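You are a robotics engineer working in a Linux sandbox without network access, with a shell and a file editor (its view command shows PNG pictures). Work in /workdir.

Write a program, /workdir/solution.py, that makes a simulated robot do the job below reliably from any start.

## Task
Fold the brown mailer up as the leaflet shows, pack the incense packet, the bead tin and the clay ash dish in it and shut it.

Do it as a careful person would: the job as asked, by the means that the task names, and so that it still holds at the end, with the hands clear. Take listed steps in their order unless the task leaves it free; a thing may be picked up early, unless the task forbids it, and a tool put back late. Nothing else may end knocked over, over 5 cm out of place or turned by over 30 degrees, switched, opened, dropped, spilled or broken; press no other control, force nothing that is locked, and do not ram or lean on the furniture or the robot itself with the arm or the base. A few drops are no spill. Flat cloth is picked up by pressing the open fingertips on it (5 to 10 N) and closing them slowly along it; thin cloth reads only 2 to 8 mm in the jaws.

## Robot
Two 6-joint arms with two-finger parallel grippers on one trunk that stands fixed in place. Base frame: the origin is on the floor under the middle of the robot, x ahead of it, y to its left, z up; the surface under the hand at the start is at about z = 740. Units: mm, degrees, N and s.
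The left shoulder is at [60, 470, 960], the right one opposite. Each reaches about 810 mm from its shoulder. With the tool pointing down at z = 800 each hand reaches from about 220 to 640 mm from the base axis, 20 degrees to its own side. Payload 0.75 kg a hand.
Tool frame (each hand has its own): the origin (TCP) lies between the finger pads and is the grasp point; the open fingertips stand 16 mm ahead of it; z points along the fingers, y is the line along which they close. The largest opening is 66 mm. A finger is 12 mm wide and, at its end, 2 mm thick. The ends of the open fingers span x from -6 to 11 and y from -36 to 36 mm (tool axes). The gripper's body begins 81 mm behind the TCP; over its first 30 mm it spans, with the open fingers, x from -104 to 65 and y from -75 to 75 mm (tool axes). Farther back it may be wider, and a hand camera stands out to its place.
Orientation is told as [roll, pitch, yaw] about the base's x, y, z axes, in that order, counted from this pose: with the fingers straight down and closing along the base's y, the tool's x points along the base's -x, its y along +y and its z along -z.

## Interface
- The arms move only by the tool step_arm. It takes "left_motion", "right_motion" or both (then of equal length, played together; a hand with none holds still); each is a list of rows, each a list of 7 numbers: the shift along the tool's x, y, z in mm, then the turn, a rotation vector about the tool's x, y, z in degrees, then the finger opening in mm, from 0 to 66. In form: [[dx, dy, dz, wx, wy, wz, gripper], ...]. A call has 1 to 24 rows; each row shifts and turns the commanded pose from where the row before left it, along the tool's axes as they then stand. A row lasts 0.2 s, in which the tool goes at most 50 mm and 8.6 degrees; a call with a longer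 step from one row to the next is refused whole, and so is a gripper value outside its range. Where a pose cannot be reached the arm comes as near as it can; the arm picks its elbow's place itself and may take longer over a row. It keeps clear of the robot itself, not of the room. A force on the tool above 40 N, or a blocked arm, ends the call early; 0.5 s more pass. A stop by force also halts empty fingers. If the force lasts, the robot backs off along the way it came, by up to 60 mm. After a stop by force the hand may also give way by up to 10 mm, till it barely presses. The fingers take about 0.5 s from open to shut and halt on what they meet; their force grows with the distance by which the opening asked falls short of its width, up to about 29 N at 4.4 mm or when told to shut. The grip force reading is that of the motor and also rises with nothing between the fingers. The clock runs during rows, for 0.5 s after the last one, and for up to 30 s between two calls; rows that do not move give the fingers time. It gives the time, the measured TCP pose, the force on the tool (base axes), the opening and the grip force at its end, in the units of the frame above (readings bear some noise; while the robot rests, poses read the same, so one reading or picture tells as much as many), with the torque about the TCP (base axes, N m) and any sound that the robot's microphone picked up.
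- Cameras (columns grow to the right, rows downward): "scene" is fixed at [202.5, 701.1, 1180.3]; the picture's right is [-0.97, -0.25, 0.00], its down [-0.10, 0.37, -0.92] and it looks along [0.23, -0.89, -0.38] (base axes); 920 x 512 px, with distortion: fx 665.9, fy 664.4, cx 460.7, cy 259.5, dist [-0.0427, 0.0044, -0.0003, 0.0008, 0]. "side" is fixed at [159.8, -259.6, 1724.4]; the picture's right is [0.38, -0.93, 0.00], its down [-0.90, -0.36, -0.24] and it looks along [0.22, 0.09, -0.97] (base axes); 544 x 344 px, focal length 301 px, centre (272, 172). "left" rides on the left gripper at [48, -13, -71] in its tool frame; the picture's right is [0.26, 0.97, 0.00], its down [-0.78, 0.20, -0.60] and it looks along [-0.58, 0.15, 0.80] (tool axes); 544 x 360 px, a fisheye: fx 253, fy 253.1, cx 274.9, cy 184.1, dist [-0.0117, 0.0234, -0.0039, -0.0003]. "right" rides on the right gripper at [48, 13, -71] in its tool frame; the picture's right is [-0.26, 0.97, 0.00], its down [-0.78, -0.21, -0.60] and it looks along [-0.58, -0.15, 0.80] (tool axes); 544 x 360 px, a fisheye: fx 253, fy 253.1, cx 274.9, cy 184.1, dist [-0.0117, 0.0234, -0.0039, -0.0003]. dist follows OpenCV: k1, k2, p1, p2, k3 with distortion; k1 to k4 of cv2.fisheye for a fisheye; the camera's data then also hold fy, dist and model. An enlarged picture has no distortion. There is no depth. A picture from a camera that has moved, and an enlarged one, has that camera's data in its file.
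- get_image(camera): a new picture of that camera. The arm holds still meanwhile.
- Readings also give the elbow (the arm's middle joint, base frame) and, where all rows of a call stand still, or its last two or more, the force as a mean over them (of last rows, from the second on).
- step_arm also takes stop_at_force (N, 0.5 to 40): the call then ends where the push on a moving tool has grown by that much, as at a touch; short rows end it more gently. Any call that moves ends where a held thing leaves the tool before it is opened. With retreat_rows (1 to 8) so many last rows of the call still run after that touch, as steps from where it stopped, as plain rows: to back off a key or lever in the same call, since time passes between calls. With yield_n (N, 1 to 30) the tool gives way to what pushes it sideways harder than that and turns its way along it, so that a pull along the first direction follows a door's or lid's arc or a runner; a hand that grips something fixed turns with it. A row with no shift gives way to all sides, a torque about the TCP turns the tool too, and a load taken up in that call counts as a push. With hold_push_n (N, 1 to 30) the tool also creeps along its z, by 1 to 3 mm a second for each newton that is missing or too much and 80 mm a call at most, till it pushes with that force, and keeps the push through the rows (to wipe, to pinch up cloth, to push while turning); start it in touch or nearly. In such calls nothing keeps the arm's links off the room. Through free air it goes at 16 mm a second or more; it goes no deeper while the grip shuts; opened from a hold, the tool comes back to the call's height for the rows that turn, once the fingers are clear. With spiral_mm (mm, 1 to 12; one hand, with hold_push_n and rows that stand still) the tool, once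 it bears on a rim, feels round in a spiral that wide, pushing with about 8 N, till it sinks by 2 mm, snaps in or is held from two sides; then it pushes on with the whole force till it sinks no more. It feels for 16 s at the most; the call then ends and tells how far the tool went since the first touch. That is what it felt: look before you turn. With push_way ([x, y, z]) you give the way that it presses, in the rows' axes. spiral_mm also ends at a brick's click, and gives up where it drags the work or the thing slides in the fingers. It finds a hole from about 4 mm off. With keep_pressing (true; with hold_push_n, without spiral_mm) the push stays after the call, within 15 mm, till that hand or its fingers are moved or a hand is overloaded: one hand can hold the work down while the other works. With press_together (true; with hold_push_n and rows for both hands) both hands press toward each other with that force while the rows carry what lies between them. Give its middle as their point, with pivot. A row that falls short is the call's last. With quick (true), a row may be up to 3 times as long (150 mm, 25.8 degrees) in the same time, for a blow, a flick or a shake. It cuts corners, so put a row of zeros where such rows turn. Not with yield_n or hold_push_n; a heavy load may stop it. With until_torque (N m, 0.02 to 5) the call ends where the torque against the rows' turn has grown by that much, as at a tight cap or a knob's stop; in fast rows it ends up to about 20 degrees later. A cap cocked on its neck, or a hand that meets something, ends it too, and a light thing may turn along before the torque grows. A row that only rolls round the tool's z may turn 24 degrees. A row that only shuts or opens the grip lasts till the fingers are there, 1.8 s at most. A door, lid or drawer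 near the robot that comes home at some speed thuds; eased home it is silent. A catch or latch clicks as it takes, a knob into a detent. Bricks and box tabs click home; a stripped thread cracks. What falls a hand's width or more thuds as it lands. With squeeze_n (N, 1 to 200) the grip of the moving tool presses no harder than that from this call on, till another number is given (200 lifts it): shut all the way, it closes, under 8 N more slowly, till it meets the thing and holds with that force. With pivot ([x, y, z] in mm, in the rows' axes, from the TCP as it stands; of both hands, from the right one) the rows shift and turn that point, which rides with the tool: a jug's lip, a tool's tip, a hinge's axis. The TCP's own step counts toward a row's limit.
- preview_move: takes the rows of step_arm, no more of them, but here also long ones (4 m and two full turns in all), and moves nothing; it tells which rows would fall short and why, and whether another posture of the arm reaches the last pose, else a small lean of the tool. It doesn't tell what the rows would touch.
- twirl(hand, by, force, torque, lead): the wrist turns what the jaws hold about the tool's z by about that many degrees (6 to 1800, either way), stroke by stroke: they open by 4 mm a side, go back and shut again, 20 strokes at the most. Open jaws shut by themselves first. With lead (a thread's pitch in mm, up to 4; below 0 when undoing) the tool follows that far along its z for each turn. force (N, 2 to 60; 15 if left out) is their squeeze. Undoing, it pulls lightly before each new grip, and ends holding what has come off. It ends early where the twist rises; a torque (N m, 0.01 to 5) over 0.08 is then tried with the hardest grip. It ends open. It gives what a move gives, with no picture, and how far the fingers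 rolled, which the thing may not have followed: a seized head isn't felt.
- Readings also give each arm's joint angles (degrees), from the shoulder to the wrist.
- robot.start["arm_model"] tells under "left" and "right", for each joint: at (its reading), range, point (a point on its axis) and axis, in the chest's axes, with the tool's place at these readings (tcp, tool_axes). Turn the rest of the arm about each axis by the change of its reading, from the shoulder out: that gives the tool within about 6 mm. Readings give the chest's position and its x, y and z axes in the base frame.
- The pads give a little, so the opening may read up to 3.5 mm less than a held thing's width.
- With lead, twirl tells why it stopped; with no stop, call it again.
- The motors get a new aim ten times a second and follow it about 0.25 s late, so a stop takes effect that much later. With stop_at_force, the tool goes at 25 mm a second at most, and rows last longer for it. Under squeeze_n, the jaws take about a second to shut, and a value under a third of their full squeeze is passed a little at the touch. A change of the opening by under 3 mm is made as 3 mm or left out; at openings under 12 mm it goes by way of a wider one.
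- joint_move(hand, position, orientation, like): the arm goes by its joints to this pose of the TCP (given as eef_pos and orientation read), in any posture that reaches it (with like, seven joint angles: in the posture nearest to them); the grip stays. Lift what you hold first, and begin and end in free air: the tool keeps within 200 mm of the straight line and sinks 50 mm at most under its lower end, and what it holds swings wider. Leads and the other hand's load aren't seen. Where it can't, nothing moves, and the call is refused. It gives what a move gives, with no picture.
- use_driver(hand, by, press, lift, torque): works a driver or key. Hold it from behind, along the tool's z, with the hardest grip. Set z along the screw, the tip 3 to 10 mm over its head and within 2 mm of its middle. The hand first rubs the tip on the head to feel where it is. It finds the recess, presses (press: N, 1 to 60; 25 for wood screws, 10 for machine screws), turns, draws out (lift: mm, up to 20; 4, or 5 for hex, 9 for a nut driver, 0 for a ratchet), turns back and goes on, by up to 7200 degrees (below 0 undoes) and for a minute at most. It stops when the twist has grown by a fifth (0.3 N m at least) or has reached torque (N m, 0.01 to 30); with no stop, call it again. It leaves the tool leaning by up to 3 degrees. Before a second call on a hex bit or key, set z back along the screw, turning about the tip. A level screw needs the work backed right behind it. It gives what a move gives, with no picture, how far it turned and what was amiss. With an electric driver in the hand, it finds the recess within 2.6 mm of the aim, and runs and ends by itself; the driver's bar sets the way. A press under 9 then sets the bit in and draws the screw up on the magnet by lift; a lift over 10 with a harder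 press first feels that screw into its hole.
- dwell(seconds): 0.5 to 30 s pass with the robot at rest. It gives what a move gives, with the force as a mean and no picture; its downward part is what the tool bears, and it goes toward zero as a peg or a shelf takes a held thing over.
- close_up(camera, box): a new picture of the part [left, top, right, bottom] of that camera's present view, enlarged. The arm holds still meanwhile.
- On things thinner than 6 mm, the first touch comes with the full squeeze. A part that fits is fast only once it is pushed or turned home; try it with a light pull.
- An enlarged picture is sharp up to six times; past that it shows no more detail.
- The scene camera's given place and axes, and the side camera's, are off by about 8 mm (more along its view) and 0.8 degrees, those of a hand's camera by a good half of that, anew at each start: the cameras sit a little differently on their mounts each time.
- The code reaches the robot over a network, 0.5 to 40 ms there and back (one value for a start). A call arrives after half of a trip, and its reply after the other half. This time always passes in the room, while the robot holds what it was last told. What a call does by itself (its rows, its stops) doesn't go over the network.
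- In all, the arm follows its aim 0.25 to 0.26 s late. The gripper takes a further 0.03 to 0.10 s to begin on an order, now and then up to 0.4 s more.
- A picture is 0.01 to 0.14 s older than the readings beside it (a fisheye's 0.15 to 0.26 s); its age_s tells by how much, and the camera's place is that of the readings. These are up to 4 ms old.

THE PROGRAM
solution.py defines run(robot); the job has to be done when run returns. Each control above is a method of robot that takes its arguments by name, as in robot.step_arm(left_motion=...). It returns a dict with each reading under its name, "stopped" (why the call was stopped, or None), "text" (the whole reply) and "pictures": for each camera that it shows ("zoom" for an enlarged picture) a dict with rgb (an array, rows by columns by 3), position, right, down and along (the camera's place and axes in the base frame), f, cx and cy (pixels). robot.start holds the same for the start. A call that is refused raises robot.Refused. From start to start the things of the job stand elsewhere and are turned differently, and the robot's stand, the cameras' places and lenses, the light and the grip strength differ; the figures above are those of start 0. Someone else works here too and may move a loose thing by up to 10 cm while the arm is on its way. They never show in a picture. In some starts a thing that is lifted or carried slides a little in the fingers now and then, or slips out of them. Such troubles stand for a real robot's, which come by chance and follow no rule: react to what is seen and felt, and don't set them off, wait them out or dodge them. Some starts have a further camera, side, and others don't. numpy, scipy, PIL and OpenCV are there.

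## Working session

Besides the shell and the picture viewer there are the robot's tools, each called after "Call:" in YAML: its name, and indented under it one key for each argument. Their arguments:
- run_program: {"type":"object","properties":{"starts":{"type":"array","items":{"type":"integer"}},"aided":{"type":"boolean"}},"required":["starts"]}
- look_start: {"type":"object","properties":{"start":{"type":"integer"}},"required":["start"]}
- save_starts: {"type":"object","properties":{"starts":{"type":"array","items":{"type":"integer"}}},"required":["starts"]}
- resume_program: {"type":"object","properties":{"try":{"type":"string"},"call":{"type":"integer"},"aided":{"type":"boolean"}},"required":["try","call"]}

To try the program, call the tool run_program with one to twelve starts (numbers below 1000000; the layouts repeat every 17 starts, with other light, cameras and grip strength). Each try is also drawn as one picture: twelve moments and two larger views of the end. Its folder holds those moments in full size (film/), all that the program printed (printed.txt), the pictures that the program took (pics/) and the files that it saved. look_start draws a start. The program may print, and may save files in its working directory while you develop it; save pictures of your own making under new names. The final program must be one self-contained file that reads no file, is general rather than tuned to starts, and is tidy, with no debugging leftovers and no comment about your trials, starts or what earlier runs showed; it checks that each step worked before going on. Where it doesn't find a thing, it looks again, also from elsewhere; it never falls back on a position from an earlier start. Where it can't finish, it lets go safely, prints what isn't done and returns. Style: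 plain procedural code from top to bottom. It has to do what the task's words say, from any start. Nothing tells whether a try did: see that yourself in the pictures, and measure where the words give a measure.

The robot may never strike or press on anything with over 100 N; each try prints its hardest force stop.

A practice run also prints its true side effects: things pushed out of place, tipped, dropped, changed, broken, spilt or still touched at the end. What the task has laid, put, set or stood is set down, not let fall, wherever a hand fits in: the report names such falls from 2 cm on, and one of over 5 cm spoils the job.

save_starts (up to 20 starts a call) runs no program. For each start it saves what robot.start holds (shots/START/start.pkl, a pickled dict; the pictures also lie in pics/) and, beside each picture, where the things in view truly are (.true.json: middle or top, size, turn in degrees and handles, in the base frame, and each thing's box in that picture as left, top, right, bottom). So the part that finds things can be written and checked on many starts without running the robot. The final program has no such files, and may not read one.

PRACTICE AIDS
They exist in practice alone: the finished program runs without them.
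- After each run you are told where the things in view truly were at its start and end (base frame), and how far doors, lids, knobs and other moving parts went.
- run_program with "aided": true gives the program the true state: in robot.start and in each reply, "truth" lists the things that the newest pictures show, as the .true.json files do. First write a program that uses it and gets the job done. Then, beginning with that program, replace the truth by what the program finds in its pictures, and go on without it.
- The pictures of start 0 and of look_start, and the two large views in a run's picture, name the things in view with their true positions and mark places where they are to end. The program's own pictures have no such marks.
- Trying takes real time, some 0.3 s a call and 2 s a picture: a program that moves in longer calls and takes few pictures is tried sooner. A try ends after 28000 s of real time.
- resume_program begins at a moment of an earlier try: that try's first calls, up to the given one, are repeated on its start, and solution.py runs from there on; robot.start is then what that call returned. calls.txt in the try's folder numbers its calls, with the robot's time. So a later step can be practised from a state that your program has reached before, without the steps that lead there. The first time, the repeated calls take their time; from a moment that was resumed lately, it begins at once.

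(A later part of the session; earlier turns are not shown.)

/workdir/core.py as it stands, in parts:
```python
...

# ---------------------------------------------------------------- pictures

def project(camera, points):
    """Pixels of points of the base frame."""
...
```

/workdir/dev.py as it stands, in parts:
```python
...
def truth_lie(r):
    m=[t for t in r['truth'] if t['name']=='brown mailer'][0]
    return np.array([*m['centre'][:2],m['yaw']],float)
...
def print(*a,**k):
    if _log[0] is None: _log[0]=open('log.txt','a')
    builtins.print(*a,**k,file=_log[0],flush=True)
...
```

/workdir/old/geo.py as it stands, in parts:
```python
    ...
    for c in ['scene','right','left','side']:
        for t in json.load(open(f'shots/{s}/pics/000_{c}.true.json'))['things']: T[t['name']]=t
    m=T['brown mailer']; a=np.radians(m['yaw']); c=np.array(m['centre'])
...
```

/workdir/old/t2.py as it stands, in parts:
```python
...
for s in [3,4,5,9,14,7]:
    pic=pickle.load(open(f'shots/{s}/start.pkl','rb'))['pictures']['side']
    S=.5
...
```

View /workdir/a.png

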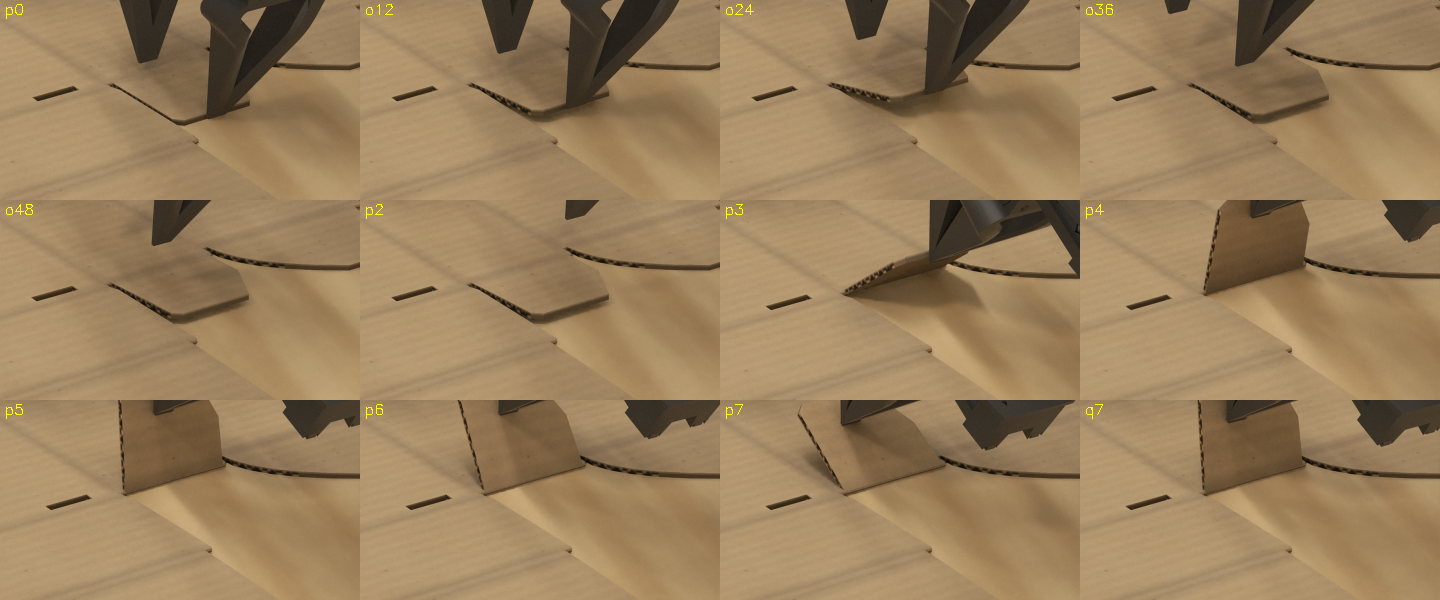

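```bash
cd /workdir && python3 - <<'E'
import pickle,json,numpy as np,cv2
from core import *
ims=[]
for s in range(17):
    T={}
    for c in ['scene','right','left','side']:
        for t in json.load(open(f'shots/{s}/pics/000_{c}.true.json'))['things']: T[t['name']]=t
    o=[(n[:14],t['centre'][:2]) for n,t in T.items() if 'mailer' not in n and n not in('bead tin','incense packet','clay ash dish','clay trunk','clay wreath') and 'centre' in t]
    print(s,T['brown mailer']['centre'][:2],o)
    r=pickle.load(open(f'shots/{s}/start.pkl','rb'));p=r['pictures']['side']
    xs,ys=np.meshgrid(np.arange(800,100,-3.),np.arange(620,-620,-3.),indexing='ij')
    q=project(p,np.stack([xs,ys,0*xs+740],-1)).astype(np.float32)
    im=cv2.remap(p['rgb'][:,:,::-1],q[...,0],q[...,1],cv2.INTER_LINEAR);im=((im/255.)**.7*255).astype(np.uint8)
    for y in(-300,0,300): cv2.line(im,((620-y)//3,0),((620-y)//3,240),(0,255,0),1)
    for x in(200,650): cv2.line(im,(0,(800-x)//3),(420,(800-x)//3),(0,255,0),1)
    cv2.putText(im,str(s),(4,14),0,.5,(0,255,255),1);ims.append(im)
ims+=[ims[0]*0]*3
cv2.imwrite('a.png',np.vstack([np.hstack(ims[i:i+4]) for i in range(0,20,4)]))
E
```

```text
0 [348.0, -112.0] [('clay bough', [425.0, -505.0]), ('pegged paintin', [425.0, -535.0])]
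1 [376.0, -113.0] [('clay bough', [475.0, -505.0])]
2 [361.0, 95.0] []
3 [313.0, -116.0] [('clay bough', [475.0, -505.0]), ('pegged paintin', [475.0, -535.0])]
4 [373.0, -67.0] []
5 [373.0, -81.0] []
6 [374.0, -122.0] []
7 [368.0, -8.0] [('clay bough', [425.0, -505.0])]
8 [361.0, -25.0] [('clay bough', [475.0, -455.0])]
9 [321.0, -183.0] []
10 [380.0, -95.0] [('clay bough', [475.0, -455.0])]
11 [357.0, -81.0] [('clay bough', [425.0, -505.0])]
12 [357.0, -145.0] [('clay bough', [475.0, -555.0])]
13 [334.0, 12.0] []
14 [366.0, 60.0] [('clay bough', [425.0, -355.0])]
15 [342.0, -92.0] [('clay bough', [425.0, -555.0]), ('pegged paintin', [425.0, -585.0])]
16 [379.0, -41.0] []
```

View /workdir/a.png

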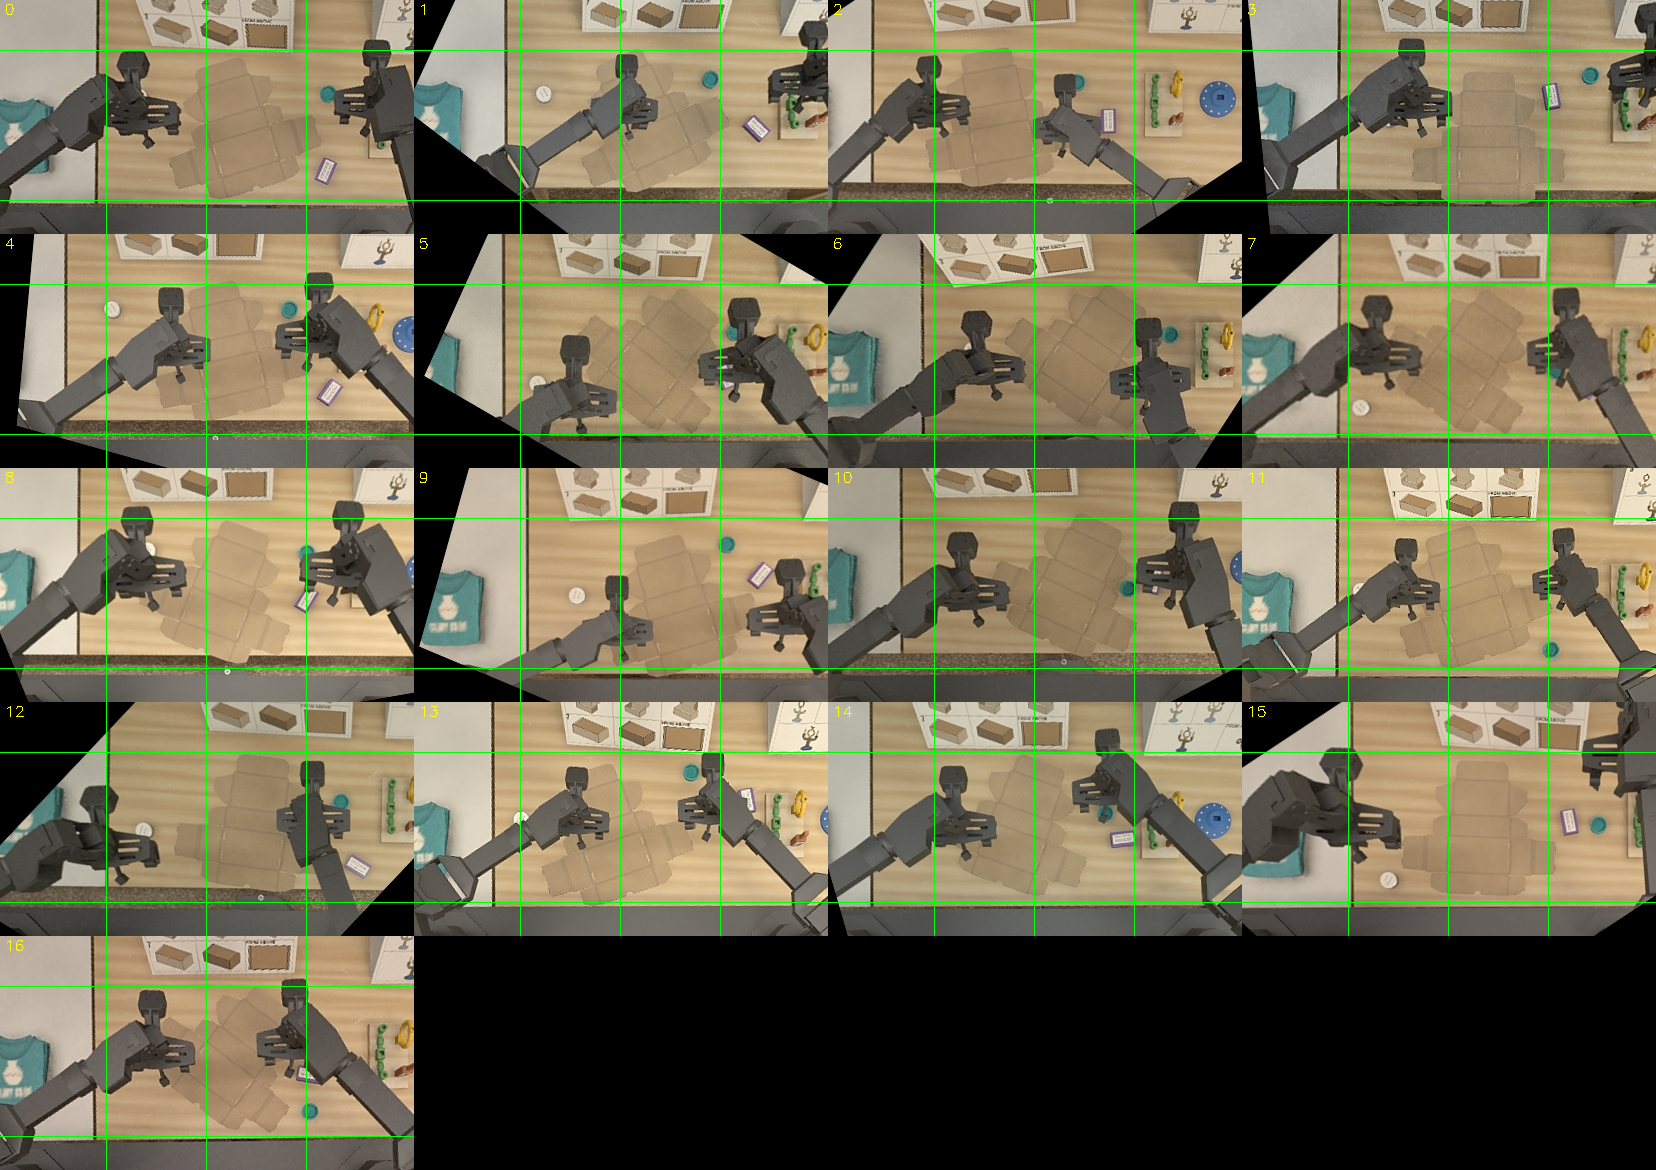

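```bash
cd /workdir && ls && wc -l core.py dev.py solution.py && cat core.py
```

```text
__pycache__
a.png
b.png
blank_raw.png
calfit.pkl
core.py
dev.py
fingcams.pkl
lib.py
m_scene.png
m_side.png
mont.py
old
pics
plot.py
runs
shots
solution.py
start0
stiff.py
vis.py
  524 core.py
   66 dev.py
   25 solution.py
  615 total
from types import SimpleNamespace

import cv2
import numpy as np
from scipy.ndimage import gaussian_filter1d
from scipy.optimize import least_squares
from scipy.spatial.transform import Rotation

TABLE = 740.0
CARD = 2.9
TIP = np.array([2.8, 0, 16.0])
SIDE = {"left": -1, "right": 1}
OTHER = {"left": "right", "right": "left"}
X, Y, Z = np.eye(3)


class Failed(Exception):
    """A step of the job could not be done."""


# ---------------------------------------------------------------- geometry

def sin(degrees):
    return np.sin(np.radians(degrees))


def cos(degrees):
    return np.cos(np.radians(degrees))


def unit(v):
    return np.asarray(v, float) / np.linalg.norm(v)


def turn(axis, degrees=1.0):
    """Rotation matrix for a turn about an axis, or for a rotation vector in degrees."""
    return cv2.Rodrigues(np.asarray(axis, float) * np.radians(degrees))[0]


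def turn_vector(R):
    return Rotation.from_matrix(R).as_rotvec(degrees=True)


def axes(along, closing):
    """Tool axes with the fingers pointing one way and closing, as nearly as can be, another."""
    z = unit(along)
    y = unit(closing - z * np.dot(closing, z))
    return np.c_[np.cross(y, z), y, z]


# ---------------------------------------------------------------- the arms

def forward(hand, q):
    """TCP, tool axes and the places of the joints for six joint angles."""
    s = SIDE[hand]
    R, p = turn(s * Z, q[0]), np.array([60, -470.0 * s, 960])
    places = [p]
    for axis, angle, link in ((Y, q[1], [59.55, 0, 300]), (Y, q[2], [0, 0, 300]), (s * Z, q[3], [0, 0, 0]),
                              (Y, q[4], [0, 0, 0]), (s * Z, q[5], [0, 0, 199.75])):
        R = R @ turn(axis, angle)
        p = p + R @ link
        places.append(p)
    return p, R, places


def inverse(hand, p, R):
    """Joint angles for a pose of the TCP; None where it lies out of reach."""
    s = SIDE[hand]
    wrist = p - 199.75 * R[:, 2] - [60, -470.0 * s, 960]
    upper, crook = np.hypot(59.55, 300), np.degrees(np.arctan2(59.55, 300))
    c = (wrist @ wrist - upper ** 2 - 300 ** 2) / (600 * upper)
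    if abs(c) >= 1:
        return None
    bend = np.degrees(np.arccos(c))
    waist = np.degrees(np.arctan2(wrist[1], wrist[0]))
    shoulder = np.degrees(np.arctan2(np.hypot(*wrist[:2]), wrist[2])
                          - np.arctan2(300 * sin(bend), upper + 300 * cos(bend))) - crook
    W = (turn(Z, waist) @ turn(Y, shoulder + bend + crook)).T @ R
    roll, pitch, spin = np.degrees([np.arctan2(W[1, 2], W[0, 2]), np.arccos(np.clip(W[2, 2], -1, 1)),
                                    np.arctan2(W[2, 1], -W[2, 0])])
    return np.array([s * waist, shoulder, bend + crook, s * roll, pitch, s * spin])


def comfortable(q):
    return q is not None and -100 < q[1] < 66 and 28 < q[2] < 172 and abs(q[3]) < 130 and 18 < q[4] < 120 \
        and abs(q[5]) < 168


def weight_torques(hand, q):
    """Torques in N m that the arm's own weight puts on the shoulder and on the elbow."""
    _, R, places = forward(hand, q)
    shoulder, elbow, wrist = places[:3]
    out = turn(SIDE[hand] * Z, q[0])[:, 0] * 9.81 / 1000
    outer = 0.4 * (0.6 * elbow + 0.4 * wrist) + 0.25 * (0.15 * elbow + 0.85 * wrist) + 0.75 * (wrist + 95 * R[:, 2])
    return np.array([(outer - 1.4 * shoulder + 0.544 * (elbow - shoulder)) @ out, (outer - 1.4 * elbow) @ out])


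def reading_error(hand, q, fit):
    """How far the joints truly stand from their readings: a fixed part and the sag under weight."""
    error = fit[:6].copy()
    error[1:3] += fit[6:8] * weight_torques(hand, q)
    return error


def read_pose(reply, hand):
    R = Rotation.from_euler("xyz", reply[hand + "_orientation"], degrees=True).as_matrix() @ np.diag([-1.0, 1, -1])
    return np.array(reply[hand + "_eef_pos"], float), R


def read_joints(job, hand):
    q = inverse(hand, *read_pose(job.reply, hand))
    return np.delete(job.reply[hand + "_joint angles"], 2) if q is None else q


def true_joints(job, hand):
    q = read_joints(job, hand)
    return q + reading_error(hand, q, job.arm[hand].fit)


def tip_pose(job, hand):
    """Where the point midway between the fingertips truly is, with the tool's axes."""
    p, R, _ = forward(hand, true_joints(job, hand))
    return p + R @ TIP, R


def tip_joints(hand, tip, R):
    return inverse(hand, tip - R @ TIP, R)


def new_job(robot):
    job = SimpleNamespace(robot=robot, reply=robot.start, arm={}, views=[], origin=None, frame=None)
    for hand in SIDE:
        fit = np.zeros(14)
        fit[7] = -0.1
        job.arm[hand] = SimpleNamespace(fit=fit, sent=read_pose(robot.start, hand), grip=66.0, way=np.zeros(6),
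                                        bias=np.zeros(6), drift=np.zeros(6), push=NO_PUSH)
        job.arm[hand].aim = true_joints(job, hand)
        job.arm[hand].anchor = job.arm[hand].aim.copy()
    return job


NO_PUSH = np.zeros(3)
SOFTNESS = np.array([0.74, 0.2, 0.26, 1.1, 0.6, 4.0])
FRICTION = np.array([0.28, 0.65, 0.42, 0.12, 0.1, 0.28])


def lead(hand, q, way):
    """By how much the joints' commands must lead them against friction and weight."""
    ahead = FRICTION * way
    ahead[1:3] += np.array([-0.2, 0.2]) - np.array([0.12, 0.0]) * (weight_torques(hand, q) - 6)
    return ahead


def push_lead(hand, q, push):
    """By how much the soft joints' commands must lead them for the fingertips to push with a force."""
    if not np.any(push):
        return np.zeros(6)
    tips = np.array([p + R @ TIP for p, R, _ in (forward(hand, q + 0.01 * e) for e in np.eye(7, 6))])
    return SOFTNESS * ((tips[:6] - tips[6]) @ push) / np.radians(10)


def command_rows(arm, hand, path):
    """Rows of step_arm that take the true joints along a path of (joints, opening, push)."""
    rows = []
    for q, grip, push in path:
        moves = np.abs(q - arm.anchor) > 0.04
        arm.way = np.where(moves, np.sign(q - arm.anchor), arm.way)
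        arm.anchor = np.where(moves, q, arm.anchor)
        arm.drift = arm.drift * np.exp(-np.abs(q - arm.aim).max() / 15)
        p, R, _ = forward(hand, q - reading_error(hand, q, arm.fit) + lead(hand, q, arm.way)
                          + push_lead(hand, q, push) + arm.bias + arm.drift)
        p0, R0 = arm.sent
        shift, swing = R0.T @ (p - p0), turn_vector(R0.T @ R)
        share = min(1, 49.5 / (np.linalg.norm(shift) + 1e-9), 8.5 / (np.linalg.norm(swing) + 1e-9))
        rows.append([*map(float, shift * share), *map(float, swing * share), float(grip)])
        arm.sent = (p0 + R0 @ shift * share, R0 @ turn(swing * share))
        arm.aim, arm.grip, arm.push = q, grip, push
    return rows


def learn_lead(job, hand):
    """With the hand at rest in free air, take up what is left between its aim and its place."""
    arm, q = job.arm[hand], true_joints(job, hand)
    miss = np.clip(arm.aim - q, -1.5, 1.5)
    arm.bias += 0.15 * (miss + arm.drift)
    arm.drift = 0.85 * (miss + arm.drift)
    arm.aim, arm.anchor = q, q.copy()


def play(job, paths, **options):
    """Run joint paths of one or both hands together; gives the reason of a stop, or None."""
    count = max(map(len, paths.values()))
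    paths = {hand: path + path[-1:] * (count - len(path)) for hand, path in paths.items()}
    for first in range(0, count, 24):
        motions = {hand + "_motion": command_rows(job.arm[hand], hand, path[first:first + 24])
                   for hand, path in paths.items()}
        job.reply = job.robot.step_arm(**motions, **options)
        if job.reply["stopped"]:
            for hand in paths:
                arm = job.arm[hand]
                arm.sent, arm.aim = read_pose(job.reply, hand), true_joints(job, hand)
                arm.anchor, arm.push = arm.aim.copy(), NO_PUSH
            return job.reply["stopped"]
    return None


def aim_pose(job, hand):
    p, R, _ = forward(hand, job.arm[hand].aim)
    return p + R @ TIP, R


def line_path(job, hand, stations, step=25.0):
    """Joint path that takes the fingertips straight through stations of (tip, axes, opening[, push])."""
    (p0, R0), push0, path = aim_pose(job, hand), job.arm[hand].push, []
    for p, R, grip, *push in stations:
        swing, push = turn_vector(R0.T @ R), push[0] if push else NO_PUSH
        count = int(max(np.linalg.norm(p - p0) / step, np.linalg.norm(swing) / min(6.0, step / 2.5),
                        np.linalg.norm(push - push0) / 5)) + 1
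        for share in np.arange(1, count + 1) / count:
            q = tip_joints(hand, p0 + (p - p0) * share, R0 @ turn(swing * share))
            if q is None:
                raise Failed("the %s hand does not reach" % hand)
            path.append((q, grip, push0 + (push - push0) * share))
        p0, R0, push0 = p, R, push
    return path


def joint_path(job, hand, tip, R, grip):
    """Joint path for a long way through free air."""
    q0, q1 = job.arm[hand].aim, tip_joints(hand, tip, R)
    if q1 is None:
        raise Failed("the %s hand does not reach" % hand)
    for count in range(1, 90):
        way = np.linspace(q0, q1, count + 1)
        poses = [forward(hand, q) for q in way]
        if np.abs(q1 - q0).max() < 11 * count and all(
                np.linalg.norm(a[0] - b[0]) < 42 and np.linalg.norm(turn_vector(a[1].T @ b[1])) < 7.5
                for a, b in zip(poses, poses[1:])):
            break
    return [(q, grip, NO_PUSH) for q in way[1:]]


def arrive(job, hand, path):
    """End a path through free air exactly: stop a little short in every joint, then creep up by the readings."""
    arm, (goal, grip, _) = job.arm[hand], path[-1]
    came = ([arm.aim] + [row[0] for row in path])[-2]
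    way = np.where(np.abs(goal - came) > 0.5, np.sign(goal - came), np.sign(goal - arm.aim))
    short = goal - 0.5 * way
    play(job, {hand: path[:-1] + [(short - 0.3 * way, grip, NO_PUSH), (short, grip, NO_PUSH)]})
    for share in (0.75, 1, 1):
        learn_lead(job, hand)
        rest = np.maximum((goal - arm.aim) * way, 0)
        if rest.max() < 0.1:
            break
        play(job, {hand: [(arm.aim + share * rest * way, grip, NO_PUSH)]})
    learn_lead(job, hand)


# ---------------------------------------------------------------- pictures

def project(camera, points):
    """Pixels of points of the base frame."""
    d = np.asarray(points, float) - camera["position"]
    x, y, z = d @ camera["right"], d @ camera["down"], d @ camera["along"]
    k = camera.get("dist")
    if camera.get("model") == "fisheye":
        r = np.hypot(x, y) + 1e-9
        t = np.arctan2(r, z)
        t2 = np.minimum(t * t, 3)
        scale = t * (1 + t2 * (k[0] + t2 * (k[1] + t2 * (k[2] + t2 * k[3])))) / r
        u, v = x * scale, y * scale
    else:
        u, v = x / np.maximum(z, 1), y / np.maximum(z, 1)
        if k is not None:
            r2 = np.minimum(u * u + v * v, 2)
            scale = 1 + r2 * (k[0] + r2 * (k[1] + r2 * k[4]))
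            u, v = (u * scale + 2 * k[2] * u * v + k[3] * (r2 + 2 * u * u),
                    v * scale + k[2] * (r2 + 2 * v * v) + 2 * k[3] * u * v)
    return np.stack([camera["f"] * u + camera["cx"], camera.get("fy", camera["f"]) * v + camera["cy"]], -1)


def camera_axes(camera):
    return np.c_[camera["right"], camera["down"], camera["along"]]


def placed(camera, position, R):
    return {**camera, "position": position, "right": R[:, 0], "down": R[:, 1], "along": R[:, 2]}


def nudged(camera, change):
    """The camera shifted by three numbers in mm and turned by three in degrees."""
    return placed(camera, camera["position"] + change[:3], turn(change[3:]) @ camera_axes(camera))


def sample(image, pixels):
    """Values of a one-channel image between its pixels; zero outside it."""
    flat = pixels.reshape(-1, 2).astype(np.float32)
    grid = np.pad(flat, ((0, -len(flat) % 1024), (0, 0))).reshape(-1, 1024, 2)
    return cv2.remap(image, grid[..., 0], grid[..., 1], cv2.INTER_LINEAR).ravel()[:len(flat)].reshape(pixels.shape[:-1])


def camera_pose(view, fit):
    """Where a hand's camera truly was, given the fit of that arm's joints and of the camera's mount."""
    p, R, _ = forward(view.hand, view.q + reading_error(view.hand, view.q, fit))
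    return p + R @ (view.mount + fit[8:11]), R @ turn(fit[11:]) @ view.mount_axes


def hand_view(job, hand):
    """A new picture of a hand's camera, placed where the camera truly is."""
    picture = job.robot.get_image(camera=hand)["pictures"][hand]
    p, R = read_pose(job.reply, hand)
    view = SimpleNamespace(hand=hand, q=read_joints(job, hand), mount=R.T @ (picture["position"] - p),
                           mount_axes=R.T @ camera_axes(picture))
    view.camera = placed(picture, *camera_pose(view, job.arm[hand].fit))
    return view


# ---------------------------------------------------------------- the flat blank in pictures

OUTLINE = [[(0, -106), (5, -107), (9, -110.5), (11, -116.9), (90.5, -116.9), (90.5, -115.3), (114.6, -113.1),
            (139.5, -99.4), (139.5, -60), (135.3, -56.2)],
           [(139, -55.3), (157, -55.3), (157, -51.3), (223.4, -48.4), (223.4, -40)],
           [(223.4, -17), (223.4, 17)],
           [(223.4, 40), (223.4, 48.4), (157, 51.3), (157, 55.3), (139, 55.3)],
           [(135.3, 56.2), (139.5, 60), (139.5, 99.4), (114.6, 113.1), (98, 114.6)],
           [(101.6, 125.4), (109.4, 130.7), (120.3, 142.6), (128.2, 152.3), (135.9, 163.2), (135.9, 195.3),
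            (82.8, 214.1), (82.8, 221)],
           [(77.5, 223), (77.5, 256), (75.5, 265), (71, 272), (64, 276.4), (55.5, 277.8), (0, 277.8)]]
CREASES = [[(0, -54), (88, -54)], [(0, 54), (88, 54)], [(0, 117), (80, 117)], [(0, 220.5), (76, 220.5)],
           [(93.2, -14), (93.2, 14)], [(93.2, 42), (93.2, 50)], [(93.2, -50), (93.2, -42)], [(160, -48), (160, 48)],
           [(86.6, 19), (86.6, 37)], [(86.6, -37), (86.6, -19)], [(90, -112), (90, -60)], [(90, 60), (90, 112)],
           [(82, 124), (82, 210)]]


def blank_marks():
    """Points along the flat blank's rim and creases, with their outward normals and a flag for creases."""
    marks = []
    for crease, lines in enumerate((OUTLINE, CREASES)):
        for line in lines:
            for a, b in zip(np.array(line, float), line[1:]):
                count, (dx, dy) = int(round(np.linalg.norm(b - a) / 4)), unit(b - a)
                for k in range(count):
                    x, y = a + (b - a) * (k + 0.5) / count
                    marks += [[s * x, y, CARD, s * dy, -dx, 0, crease] for s in (1, -1)]
    marks = np.array(marks)
    return marks[:, :3], marks[:, 3:6], marks[:, 6] > 0


def tones(camera):
    """A hue that is higher on wood than on card, the log brightness, and where either can be trusted."""
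    log = np.log(cv2.GaussianBlur(camera["rgb"].astype(np.float32), (0, 0), 0.7) + 3)
    hue, light = 2.5 * log[..., 1] - log[..., 2] - 1.5 * log[..., 0], log[..., 1]
    good = ((log[..., 0] - log[..., 2] > 0.3) & (light > np.percentile(light, 80) - 1)).astype(np.uint8)
    good = cv2.morphologyEx(good, cv2.MORPH_CLOSE, np.ones((5, 5), np.uint8))
    return hue, light, cv2.erode(good, np.ones((5, 5), np.uint8), borderValue=0).astype(np.float32)


def match_blank(camera, origin, frame, doubt=1.0):
    """Move a camera till the flat blank's model fits its picture.

    Gives the moved camera, the information matrix of its pose and the share of the marks that were found.
    """
    hue, light, good = tones(camera)
    points, normals, crease = blank_marks()
    width = np.where(np.abs(points[:, 0]) == 160, 4.5, 2.4)
    points, normals = points @ frame.T + origin, normals @ frame.T
    points[~crease & (np.sum(normals * (camera["position"] - points), 1) > 0), 2] -= CARD

    def marks_seen(change):
        moved = nudged(camera, change)
        at = project(moved, points)
        along = project(moved, points + np.cross(normals, Z)) - at
        along /= np.linalg.norm(along, axis=1)[:, None]
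        across = np.c_[-along[:, 1], along[:, 0]]
        scale = np.sum(across * (project(moved, points + normals) - at), 1)
        return at, along, across * np.sign(scale)[:, None], np.abs(scale)

    smooth = cv2.GaussianBlur(hue * good, (0, 0), 3) / (cv2.GaussianBlur(good, (0, 0), 3) + 1e-3)
    slopes = [np.clip(cv2.Sobel(smooth, -1, *way) / 8, -0.01, 0.01) * good for way in ((1, 0), (0, 1))]
    across = marks_seen(np.zeros(6))[2][~crease]
    random, spread = np.random.default_rng(0), np.array([8, 8, 6, 3, 3, 3]) * doubt
    tried = random.normal(size=(400, 6)) * spread
    for shrink in (0.4, 0.25, 0.15, 0.1, 0.05):
        at = np.array([project(nudged(camera, change), points[~crease]) for change in tried])
        score = np.sum(sample(slopes[0], at) * across[:, 0] + sample(slopes[1], at) * across[:, 1], 1)
        best = tried[np.argsort(-score)[:12]]
        tried = np.r_[best, np.repeat(best, 14, 0) + random.normal(size=(168, 6)) * spread * shrink]
    change, offsets, index = best[0], np.arange(-30, 30.1, 0.5), np.arange(len(points))
    prior = np.diag(1 / np.array([15, 15, 15, 6, 6, 6.0]) ** 2)
    for reach in (8, 6, 5, 4, 3, 2.5, 2.5):
        at, along, across, scale = marks_seen(change)
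        grid = (at[:, None, None] + offsets[None, :, None, None] * across[:, None, None]
                + np.arange(-3, 4, 1.5)[None, None, :, None] * along[:, None, None])
        clear = cv2.erode((sample(good, grid).min(2) > 0.9).astype(np.uint8), np.ones((1, 13), np.uint8)) > 0
        answer = gaussian_filter1d(sample(hue, grid).mean(2), 3.5, order=1) / 0.005
        profile, sigmas = sample(light, grid).mean(2), np.round(np.clip(width * scale * 2, 2, 14))
        for sigma in np.unique(sigmas[crease]):
            these = crease & (sigmas == sigma)
            answer[these] = gaussian_filter1d(profile[these], sigma, order=2) * sigma ** 2 / 0.018
        distance, weight = nearest_peaks(np.where(clear & (np.abs(offsets) <= reach + 1), answer, 0), offsets, reach)
        slope = np.stack([np.sum((project(nudged(camera, change + e * 0.01), points) - at) * across, 1) * 100
                          for e in np.eye(6)], 1)
        step, information, trust = robust_step(slope, distance, weight, max(1.5, reach / 2.5), prior, change)
        change = change + step
    return nudged(camera, change), information, trust.sum() / max(60, clear[index, 60].sum())


def nearest_peaks(answer, offsets, reach):
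    """For each row of answers, the offset of a strong peak near the middle and a weight for it."""
    peaks = np.where((answer >= np.roll(answer, 1, 1)) & (answer >= np.roll(answer, -1, 1)), answer, 0)
    k = np.clip(np.argmax(np.minimum(peaks, 2) * np.exp(-0.5 * (offsets / reach) ** 2), 1), 1, len(offsets) - 2)
    a, b, c = (answer[np.arange(len(answer)), k + d] for d in (-1, 0, 1))
    fine = np.clip((c - a) / np.maximum(2 * (2 * b - a - c), 1e-6), -1, 1) * (offsets[1] - offsets[0])
    return offsets[k] + fine, np.clip((b - 0.3) / 0.5, 0, 1) * (a > 0) * (c > 0)


def robust_step(slope, distance, weight, scale, prior, so_far):
    """A Gauss-Newton step that gives little weight to what does not fit."""
    step = np.zeros(slope.shape[1])
    for _ in range(6):
        trust = weight / (1 + ((distance - slope @ step) / scale) ** 2) ** 2
        information = slope.T @ (slope * trust[:, None]) + prior
        step = np.linalg.solve(information, slope.T @ (trust * distance) - prior @ so_far)
    return step, information, trust


# ---------------------------------------------------------------- calibration on the flat blank

FIT_DOUBT = np.array([1.5, 1.5, 1.5, 2.5, 1.5, 2.5, 0.05, 0.08, 4, 4, 4, 0.5, 0.5, 0.5])


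def view_blank(job, hand, doubt):
    """Picture the flat blank and note where the camera stands against it."""
    view = hand_view(job, hand)
    camera, information, view.share = match_blank(view.camera, job.origin, job.frame, doubt)
    if view.share < 0.35:
        return False
    view.position = job.frame.T @ (camera["position"] - job.origin)
    view.axes = job.frame.T @ camera_axes(camera)
    spread = 4 * np.linalg.inv(information) + np.diag([0.4, 0.4, 0.4, 0.12, 0.12, 0.12]) ** 2
    view.whiten, view.lie = np.linalg.inv(np.linalg.cholesky(spread)), len(job.lies) - 1
    job.views.append(view)
    return True


def lie_frame(lie):
    return np.array([lie[0], lie[1], TABLE]), turn(Z, lie[2])


def calibrate(job):
    """Fit both arms' joint errors, their cameras' mounts and each lie of the blank to all views of it."""
    usual = np.zeros(14)
    usual[7] = -0.1

    def misses(x):
        fits, lies = {"left": x[:14], "right": x[14:28]}, x[28:].reshape(-1, 3)
        out = [(fit - usual) / FIT_DOUBT for fit in fits.values()] + [(lies - job.lies).ravel() / 30]
        for view in job.views:
            (p, R), (origin, frame) = camera_pose(view, fits[view.hand]), lie_frame(lies[view.lie])
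            miss = view.whiten @ np.r_[p - origin - frame @ view.position, turn_vector(R @ (frame @ view.axes).T)]
            out.append(miss / (1 + miss @ miss / 25) ** 0.35)
        return np.concatenate(out)

    x = least_squares(misses, np.r_[job.arm["left"].fit, job.arm["right"].fit, np.ravel(job.lies)],
                      ftol=1e-4, max_nfev=15).x
    for hand, fit in (("left", x[:14]), ("right", x[14:28])):
        arm = job.arm[hand]
        change = reading_error(hand, arm.aim, fit) - reading_error(hand, arm.aim, arm.fit)
        arm.fit, arm.aim, arm.anchor = fit, arm.aim + change, arm.anchor + change
    job.lies = list(x[28:].reshape(-1, 3))
    job.origin, job.frame = lie_frame(job.lies[-1])
    return misses(x)


def travel(job, hand, tip, R, grip=None, rest=0):
    """Swing a hand through free air to a pose."""
    path = joint_path(job, hand, tip, R, job.arm[hand].grip if grip is None else grip)
    stopped = play(job, {hand: path + path[-1:] * rest})
    if stopped:
        raise Failed("the %s hand met something on its way: %s" % (hand, stopped))
    learn_lead(job, hand)


def leaning(hand, tilt, toward, spin):
    """Tool axes tilted inward (toward 0) or forward (toward 90), and spun inward about the upright."""
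    s = SIDE[hand]
    return axes([sin(tilt) * sin(toward), s * sin(tilt) * cos(toward), -cos(tilt)], turn(Z, s * spin) @ Y)


def looking_at(hand, target, R, distance):
    """A fingertip place in reach from which the hand's camera looks at the target, or beside it."""
    s = SIDE[hand]
    tip = target + R @ (TIP - np.array([48, 13 * s, -71]) - distance * np.array([-0.58, -0.15 * s, 0.8]))
    tip[2] = max(tip[2], TABLE + 75)
    tip[0] = max(tip[0], 290)
    for _ in range(30):
        if comfortable(tip_joints(hand, tip, R)):
            return tip
        tip = tip + 15 * unit([330, -300 * s, TABLE + 130] - tip)
    return None


def park(job, *hands):
    paths = {hand: joint_path(job, hand, np.array([300, -330.0 * SIDE[hand], 980]), leaning(hand, 0, 0, 0),
                              job.arm[hand].grip) for hand in hands}
    play(job, paths)
    for hand in hands:
        learn_lead(job, hand)


CALIBRATION_VIEWS = [(10, 60, 20, 330), (35, 0, 40, 260), (40, -40, 90, 230), (10, 0, 100, 230), (25, 60, 60, 220),
                     (15, 180, 10, 230), (30, -20, -30, 220), (15, -70, -70, 230)]


def survey(job, hand):
    """Look at the flat blank from several sides with one hand."""
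    for number, (tilt, toward, spin, distance) in enumerate(CALIBRATION_VIEWS):
        R = leaning(hand, tilt, toward, spin)
        tip = looking_at(hand, job.origin + job.frame @ [0, 50, 0] - 30 * SIDE[hand] * Y, R, distance)
        if tip is not None:
            travel(job, hand, tip, R, 66, rest=2)
            if view_blank(job, hand, 1.0 if number < 3 else 0.5) and number in (0, 2):
                calibrate(job)
    park(job, hand)
```

```bash
cd /workdir && cat dev.py && cat solution.py && cat mont.py && ls runs
```

```text
from core import *
import core, pickle, os, glob, time
np.set_printoptions(precision=1,suppress=True,linewidth=220)
class Rob:
    def __init__(s,r,n=0): s.r=r;s.n=n;s.start=r.start;s.Refused=r.Refused;s.last=r.start;s.sounds=[]
    def __getattr__(s,k):
        f=getattr(s.r,k)
        def g(**kw):
            o=f(**kw);s.n+=1;s.last=o
            for l in o['text'].split('\n'):
                if 'sound' in l.lower() or 'click' in l or 'thud' in l or 'crack' in l: print('   [%d]'%s.n,l[:200])
            if o.get('stopped'): print('   [%d] STOP'%s.n,o['stopped'][:110])
            return o
        return g
def mark(job,name):
    r=job.robot;job.robot=None;v=job.views
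    job.views=[SimpleNamespace(**{k:x for k,x in vars(w).items() if k!='camera'}) for w in v]
    pickle.dump((r.n,job),open('mark_%s.pkl'%name,'wb'));job.robot=r;job.views=v
    print('== mark',name,'call',r.n,'t',job.reply['time'])
def resume(robot,run,name):
    n,job=pickle.load(open(glob.glob('/workdir/runs/%s*/mark_%s.pkl'%(run,name))[0],'rb'))
    for a in job.arm.values():
        if not hasattr(a,'bias'): a.bias=a.trim[0]*.3;a.drift=np.zeros(6);a.push=NO_PUSH
    job.robot=Rob(robot,n);return job
def truth_lie(r):
    m=[t for t in r['truth'] if t['name']=='brown mailer'][0]
    return np.array([*m['centre'][:2],m['yaw']],float)
def W(job,p): return job.origin+job.frame@np.array(p,float)
def show(job,h,tag=''):
    p,R=tip_pose(job,h);a,A=aim_pose(job,h);r=job.reply
    print(tag,h[0],'aim',job.frame.T@(a-job.origin),'at',job.frame.T@(p-job.origin),'rot %.1f'%np.linalg.norm(turn_vector(A.T@R)),'F',job.frame.T@r[h+'_wrist_force'],'g',r[h+'_opening'],r[h+'_grip_force'])
def angles(r,thr=.4):
    T=r.get('truth',[])
    sh=lambda n:''.join(w[0] for w in n[13:].split())
    return ' '.join('%s=%.1f'%(sh(t['name']),t['now']) for t in T if 'now' in t and 'mailer' in t['name'] and abs(t['now'])>thr)+' '+str([(t['centre'],t['yaw'],t['tilt']) for t in T if t['name']=='brown mailer'])
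def peek(job,P,rad,name,cam='scene'):
    pic=job.robot.start['pictures'].get(cam) if not hasattr(job,'fixed') else job.fixed[cam]
    P=W(job,P);c=project(pic,P);s=pic['f']*rad/((P-pic['position'])@pic['along']);H,Wd=pic['rgb'].shape[:2]
    box=[max(0,c[0]-s*Wd/H),max(0,c[1]-s),min(Wd,c[0]+s*Wd/H),min(H,c[1]+s)]
    r=job.robot.close_up(camera=cam,box=[int(b) for b in box])
    cv2.imwrite(name+'.png',r['pictures']['zoom']['rgb'][:,:,::-1]);print('  ',name,angles(r));return r
import builtins
_log=[None]
def print(*a,**k):
    if _log[0] is None: _log[0]=open('log.txt','a')
    builtins.print(*a,**k,file=_log[0],flush=True)
def MR(job,z,y): return job.frame@axes(np.array(z,float),np.array(y,float))
def go(job,h,way,step=25.,rest=0,pr=True,**k):
    path=line_path(job,h,[(W(job,p),R,g,*[job.frame@np.array(f,float) for f in F]) for p,R,g,*F in way],step)
    st=play(job,{h:path+path[-1:]*rest},**k)
    if pr: show(job,h)
    return st
def hpic(job,h,name):
    r=job.robot.get_image(camera=h);cv2.imwrite(name+'.png',r['pictures'][h]['rgb'][:,:,::-1]);print('  ',name,angles(r));return r
def hold(job,h,P,R,F=12,g=0):
    P=np.array(P,float);travel(job,h,W(job,P+[0,0,60]),R,g);go(job,h,[(P+[0,0,7],R,g)],pr=False);learn_lead(job,h);go(job,h,[(P,R,g),(P,R,g,[0,0,-F])],step=6)

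def arr(job,h,way,step=25.,pr=True):
    arrive(job,h,line_path(job,h,[(W(job,p),R,g) for p,R,g in way],step))
    if pr: print('  arrive',h,job.frame.T@(tip_pose(job,h)[0]-W(job,way[-1][0])))
_play=core.play
def play(job,paths,**k):
    st=_play(job,paths,**k)
    pickle.dump({h:(inverse(h,*job.arm[h].sent),read_joints(job,h),job.reply[h+'_wrist_force'],job.reply[h+'_wrist_torque'],job.arm[h].way.copy()) for h in SIDE},open('trace.pkl','ab'))
    return st
core.play=play
import sys; sys.path.insert(0,'/workdir')
from dev import *
def run(robot):
    job=resume(robot,'010_start13','cal')
    hold(job,'left',[-30,85,3],MR(job,[sin(35),0,-cos(35)],-X),16)
    h='right';a=8;R=MR(job,[-sin(a),0,-cos(a)],-X);y=80;g=50;B=job.frame.T@R[:,1]*g/2
    A=lambda p,F=(0,0,0):(np.array(p)+B,R,g,F)
    travel(job,h,W(job,[125,y,50]),R,g);arr(job,h,[A([146,y,6])[:3]])
    go(job,h,[A([145,y,0]),A([145,y,0],[0,0,-5])],step=3)
    go(job,h,[A([139,y,0],[-6,0,-3])],step=4)
    peek(job,[110,y,20],45,'p0')
    arc=lambda t,r,e=0:[90+r*cos(t)+e*sin(t),y,1.5+r*sin(t)-e*cos(t)]
    for t in (0,12,24,36,48):
        go(job,h,[A([90+49.5*cos(t),y,49.5*sin(t)],[-6*cos(t),0,-6*sin(t)])],step=4)
        peek(job,[110,y,20],45,'o%d'%t)
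    go(job,h,[A(arc(48,70))],step=10)
    peek(job,[110,y,20],45,'p2')
    a=35;R=MR(job,[-sin(a),0,-cos(a)],-X)
    go(job,h,[([160,y,40],R,0)]);arr(job,h,[([150,y,2],R,0)]);go(job,h,[([130,y,2],R,0)],step=10)
    k=3
    for t0,t1 in((10,60),(45,90),(70,110),(90,130),(110,155)):
        go(job,h,[(arc(t,38,4),R,0) for t in np.linspace(t0,t1,5)],step=8)
        peek(job,[100,y,20],45,'p%d'%k)
        go(job,h,[(arc(t,38,4),R,0) for t in np.linspace(t1,t1-50,4)],step=8)
        peek(job,[100,y,20],45,'q%d'%k);k+=1
#!/usr/bin/env python3
"""mont.py out cols height gamma files... : tile pictures"""
import sys,cv2,numpy as np,os
def mont(out,cols,H,gam,ims,names=None):
    T=[]
    for k,im in enumerate(ims):
        if isinstance(im,str):
            n=os.path.basename(im)[:-4]; im=cv2.imread(im)
        else: n=names[k] if names else ''
        im=np.clip((im/255.)**gam*255,0,255).astype(np.uint8)
        im=cv2.resize(im,(int(im.shape[1]*H/im.shape[0]),H),interpolation=cv2.INTER_AREA if H<im.shape[0] else cv2.INTER_CUBIC)
        cv2.putText(im,n,(4,14),0,.5,(0,255,255),1); T.append(im)
    rows=[np.hstack(T[i:i+cols]) for i in range(0,len(T),cols)]
    W=max(r.shape[1] for r in rows)
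    cv2.imwrite(out,np.vstack([np.pad(r,((0,0),(0,W-r.shape[1]),(0,0))) for r in rows]))
if __name__=='__main__': mont(sys.argv[1],int(sys.argv[2]),int(sys.argv[3]),float(sys.argv[4]),sys.argv[5:])
002_start0
003_start0
004_start0
005_start3
006_start3
007_start3
008_start13
008_start4
009_start13
009_start4
009_start8
010_start13
010_start7
011_start13
012_start13
013_start13
014_start13
015_start13
016_start13
017_start13
018_start13
019_start13
020_start13
```

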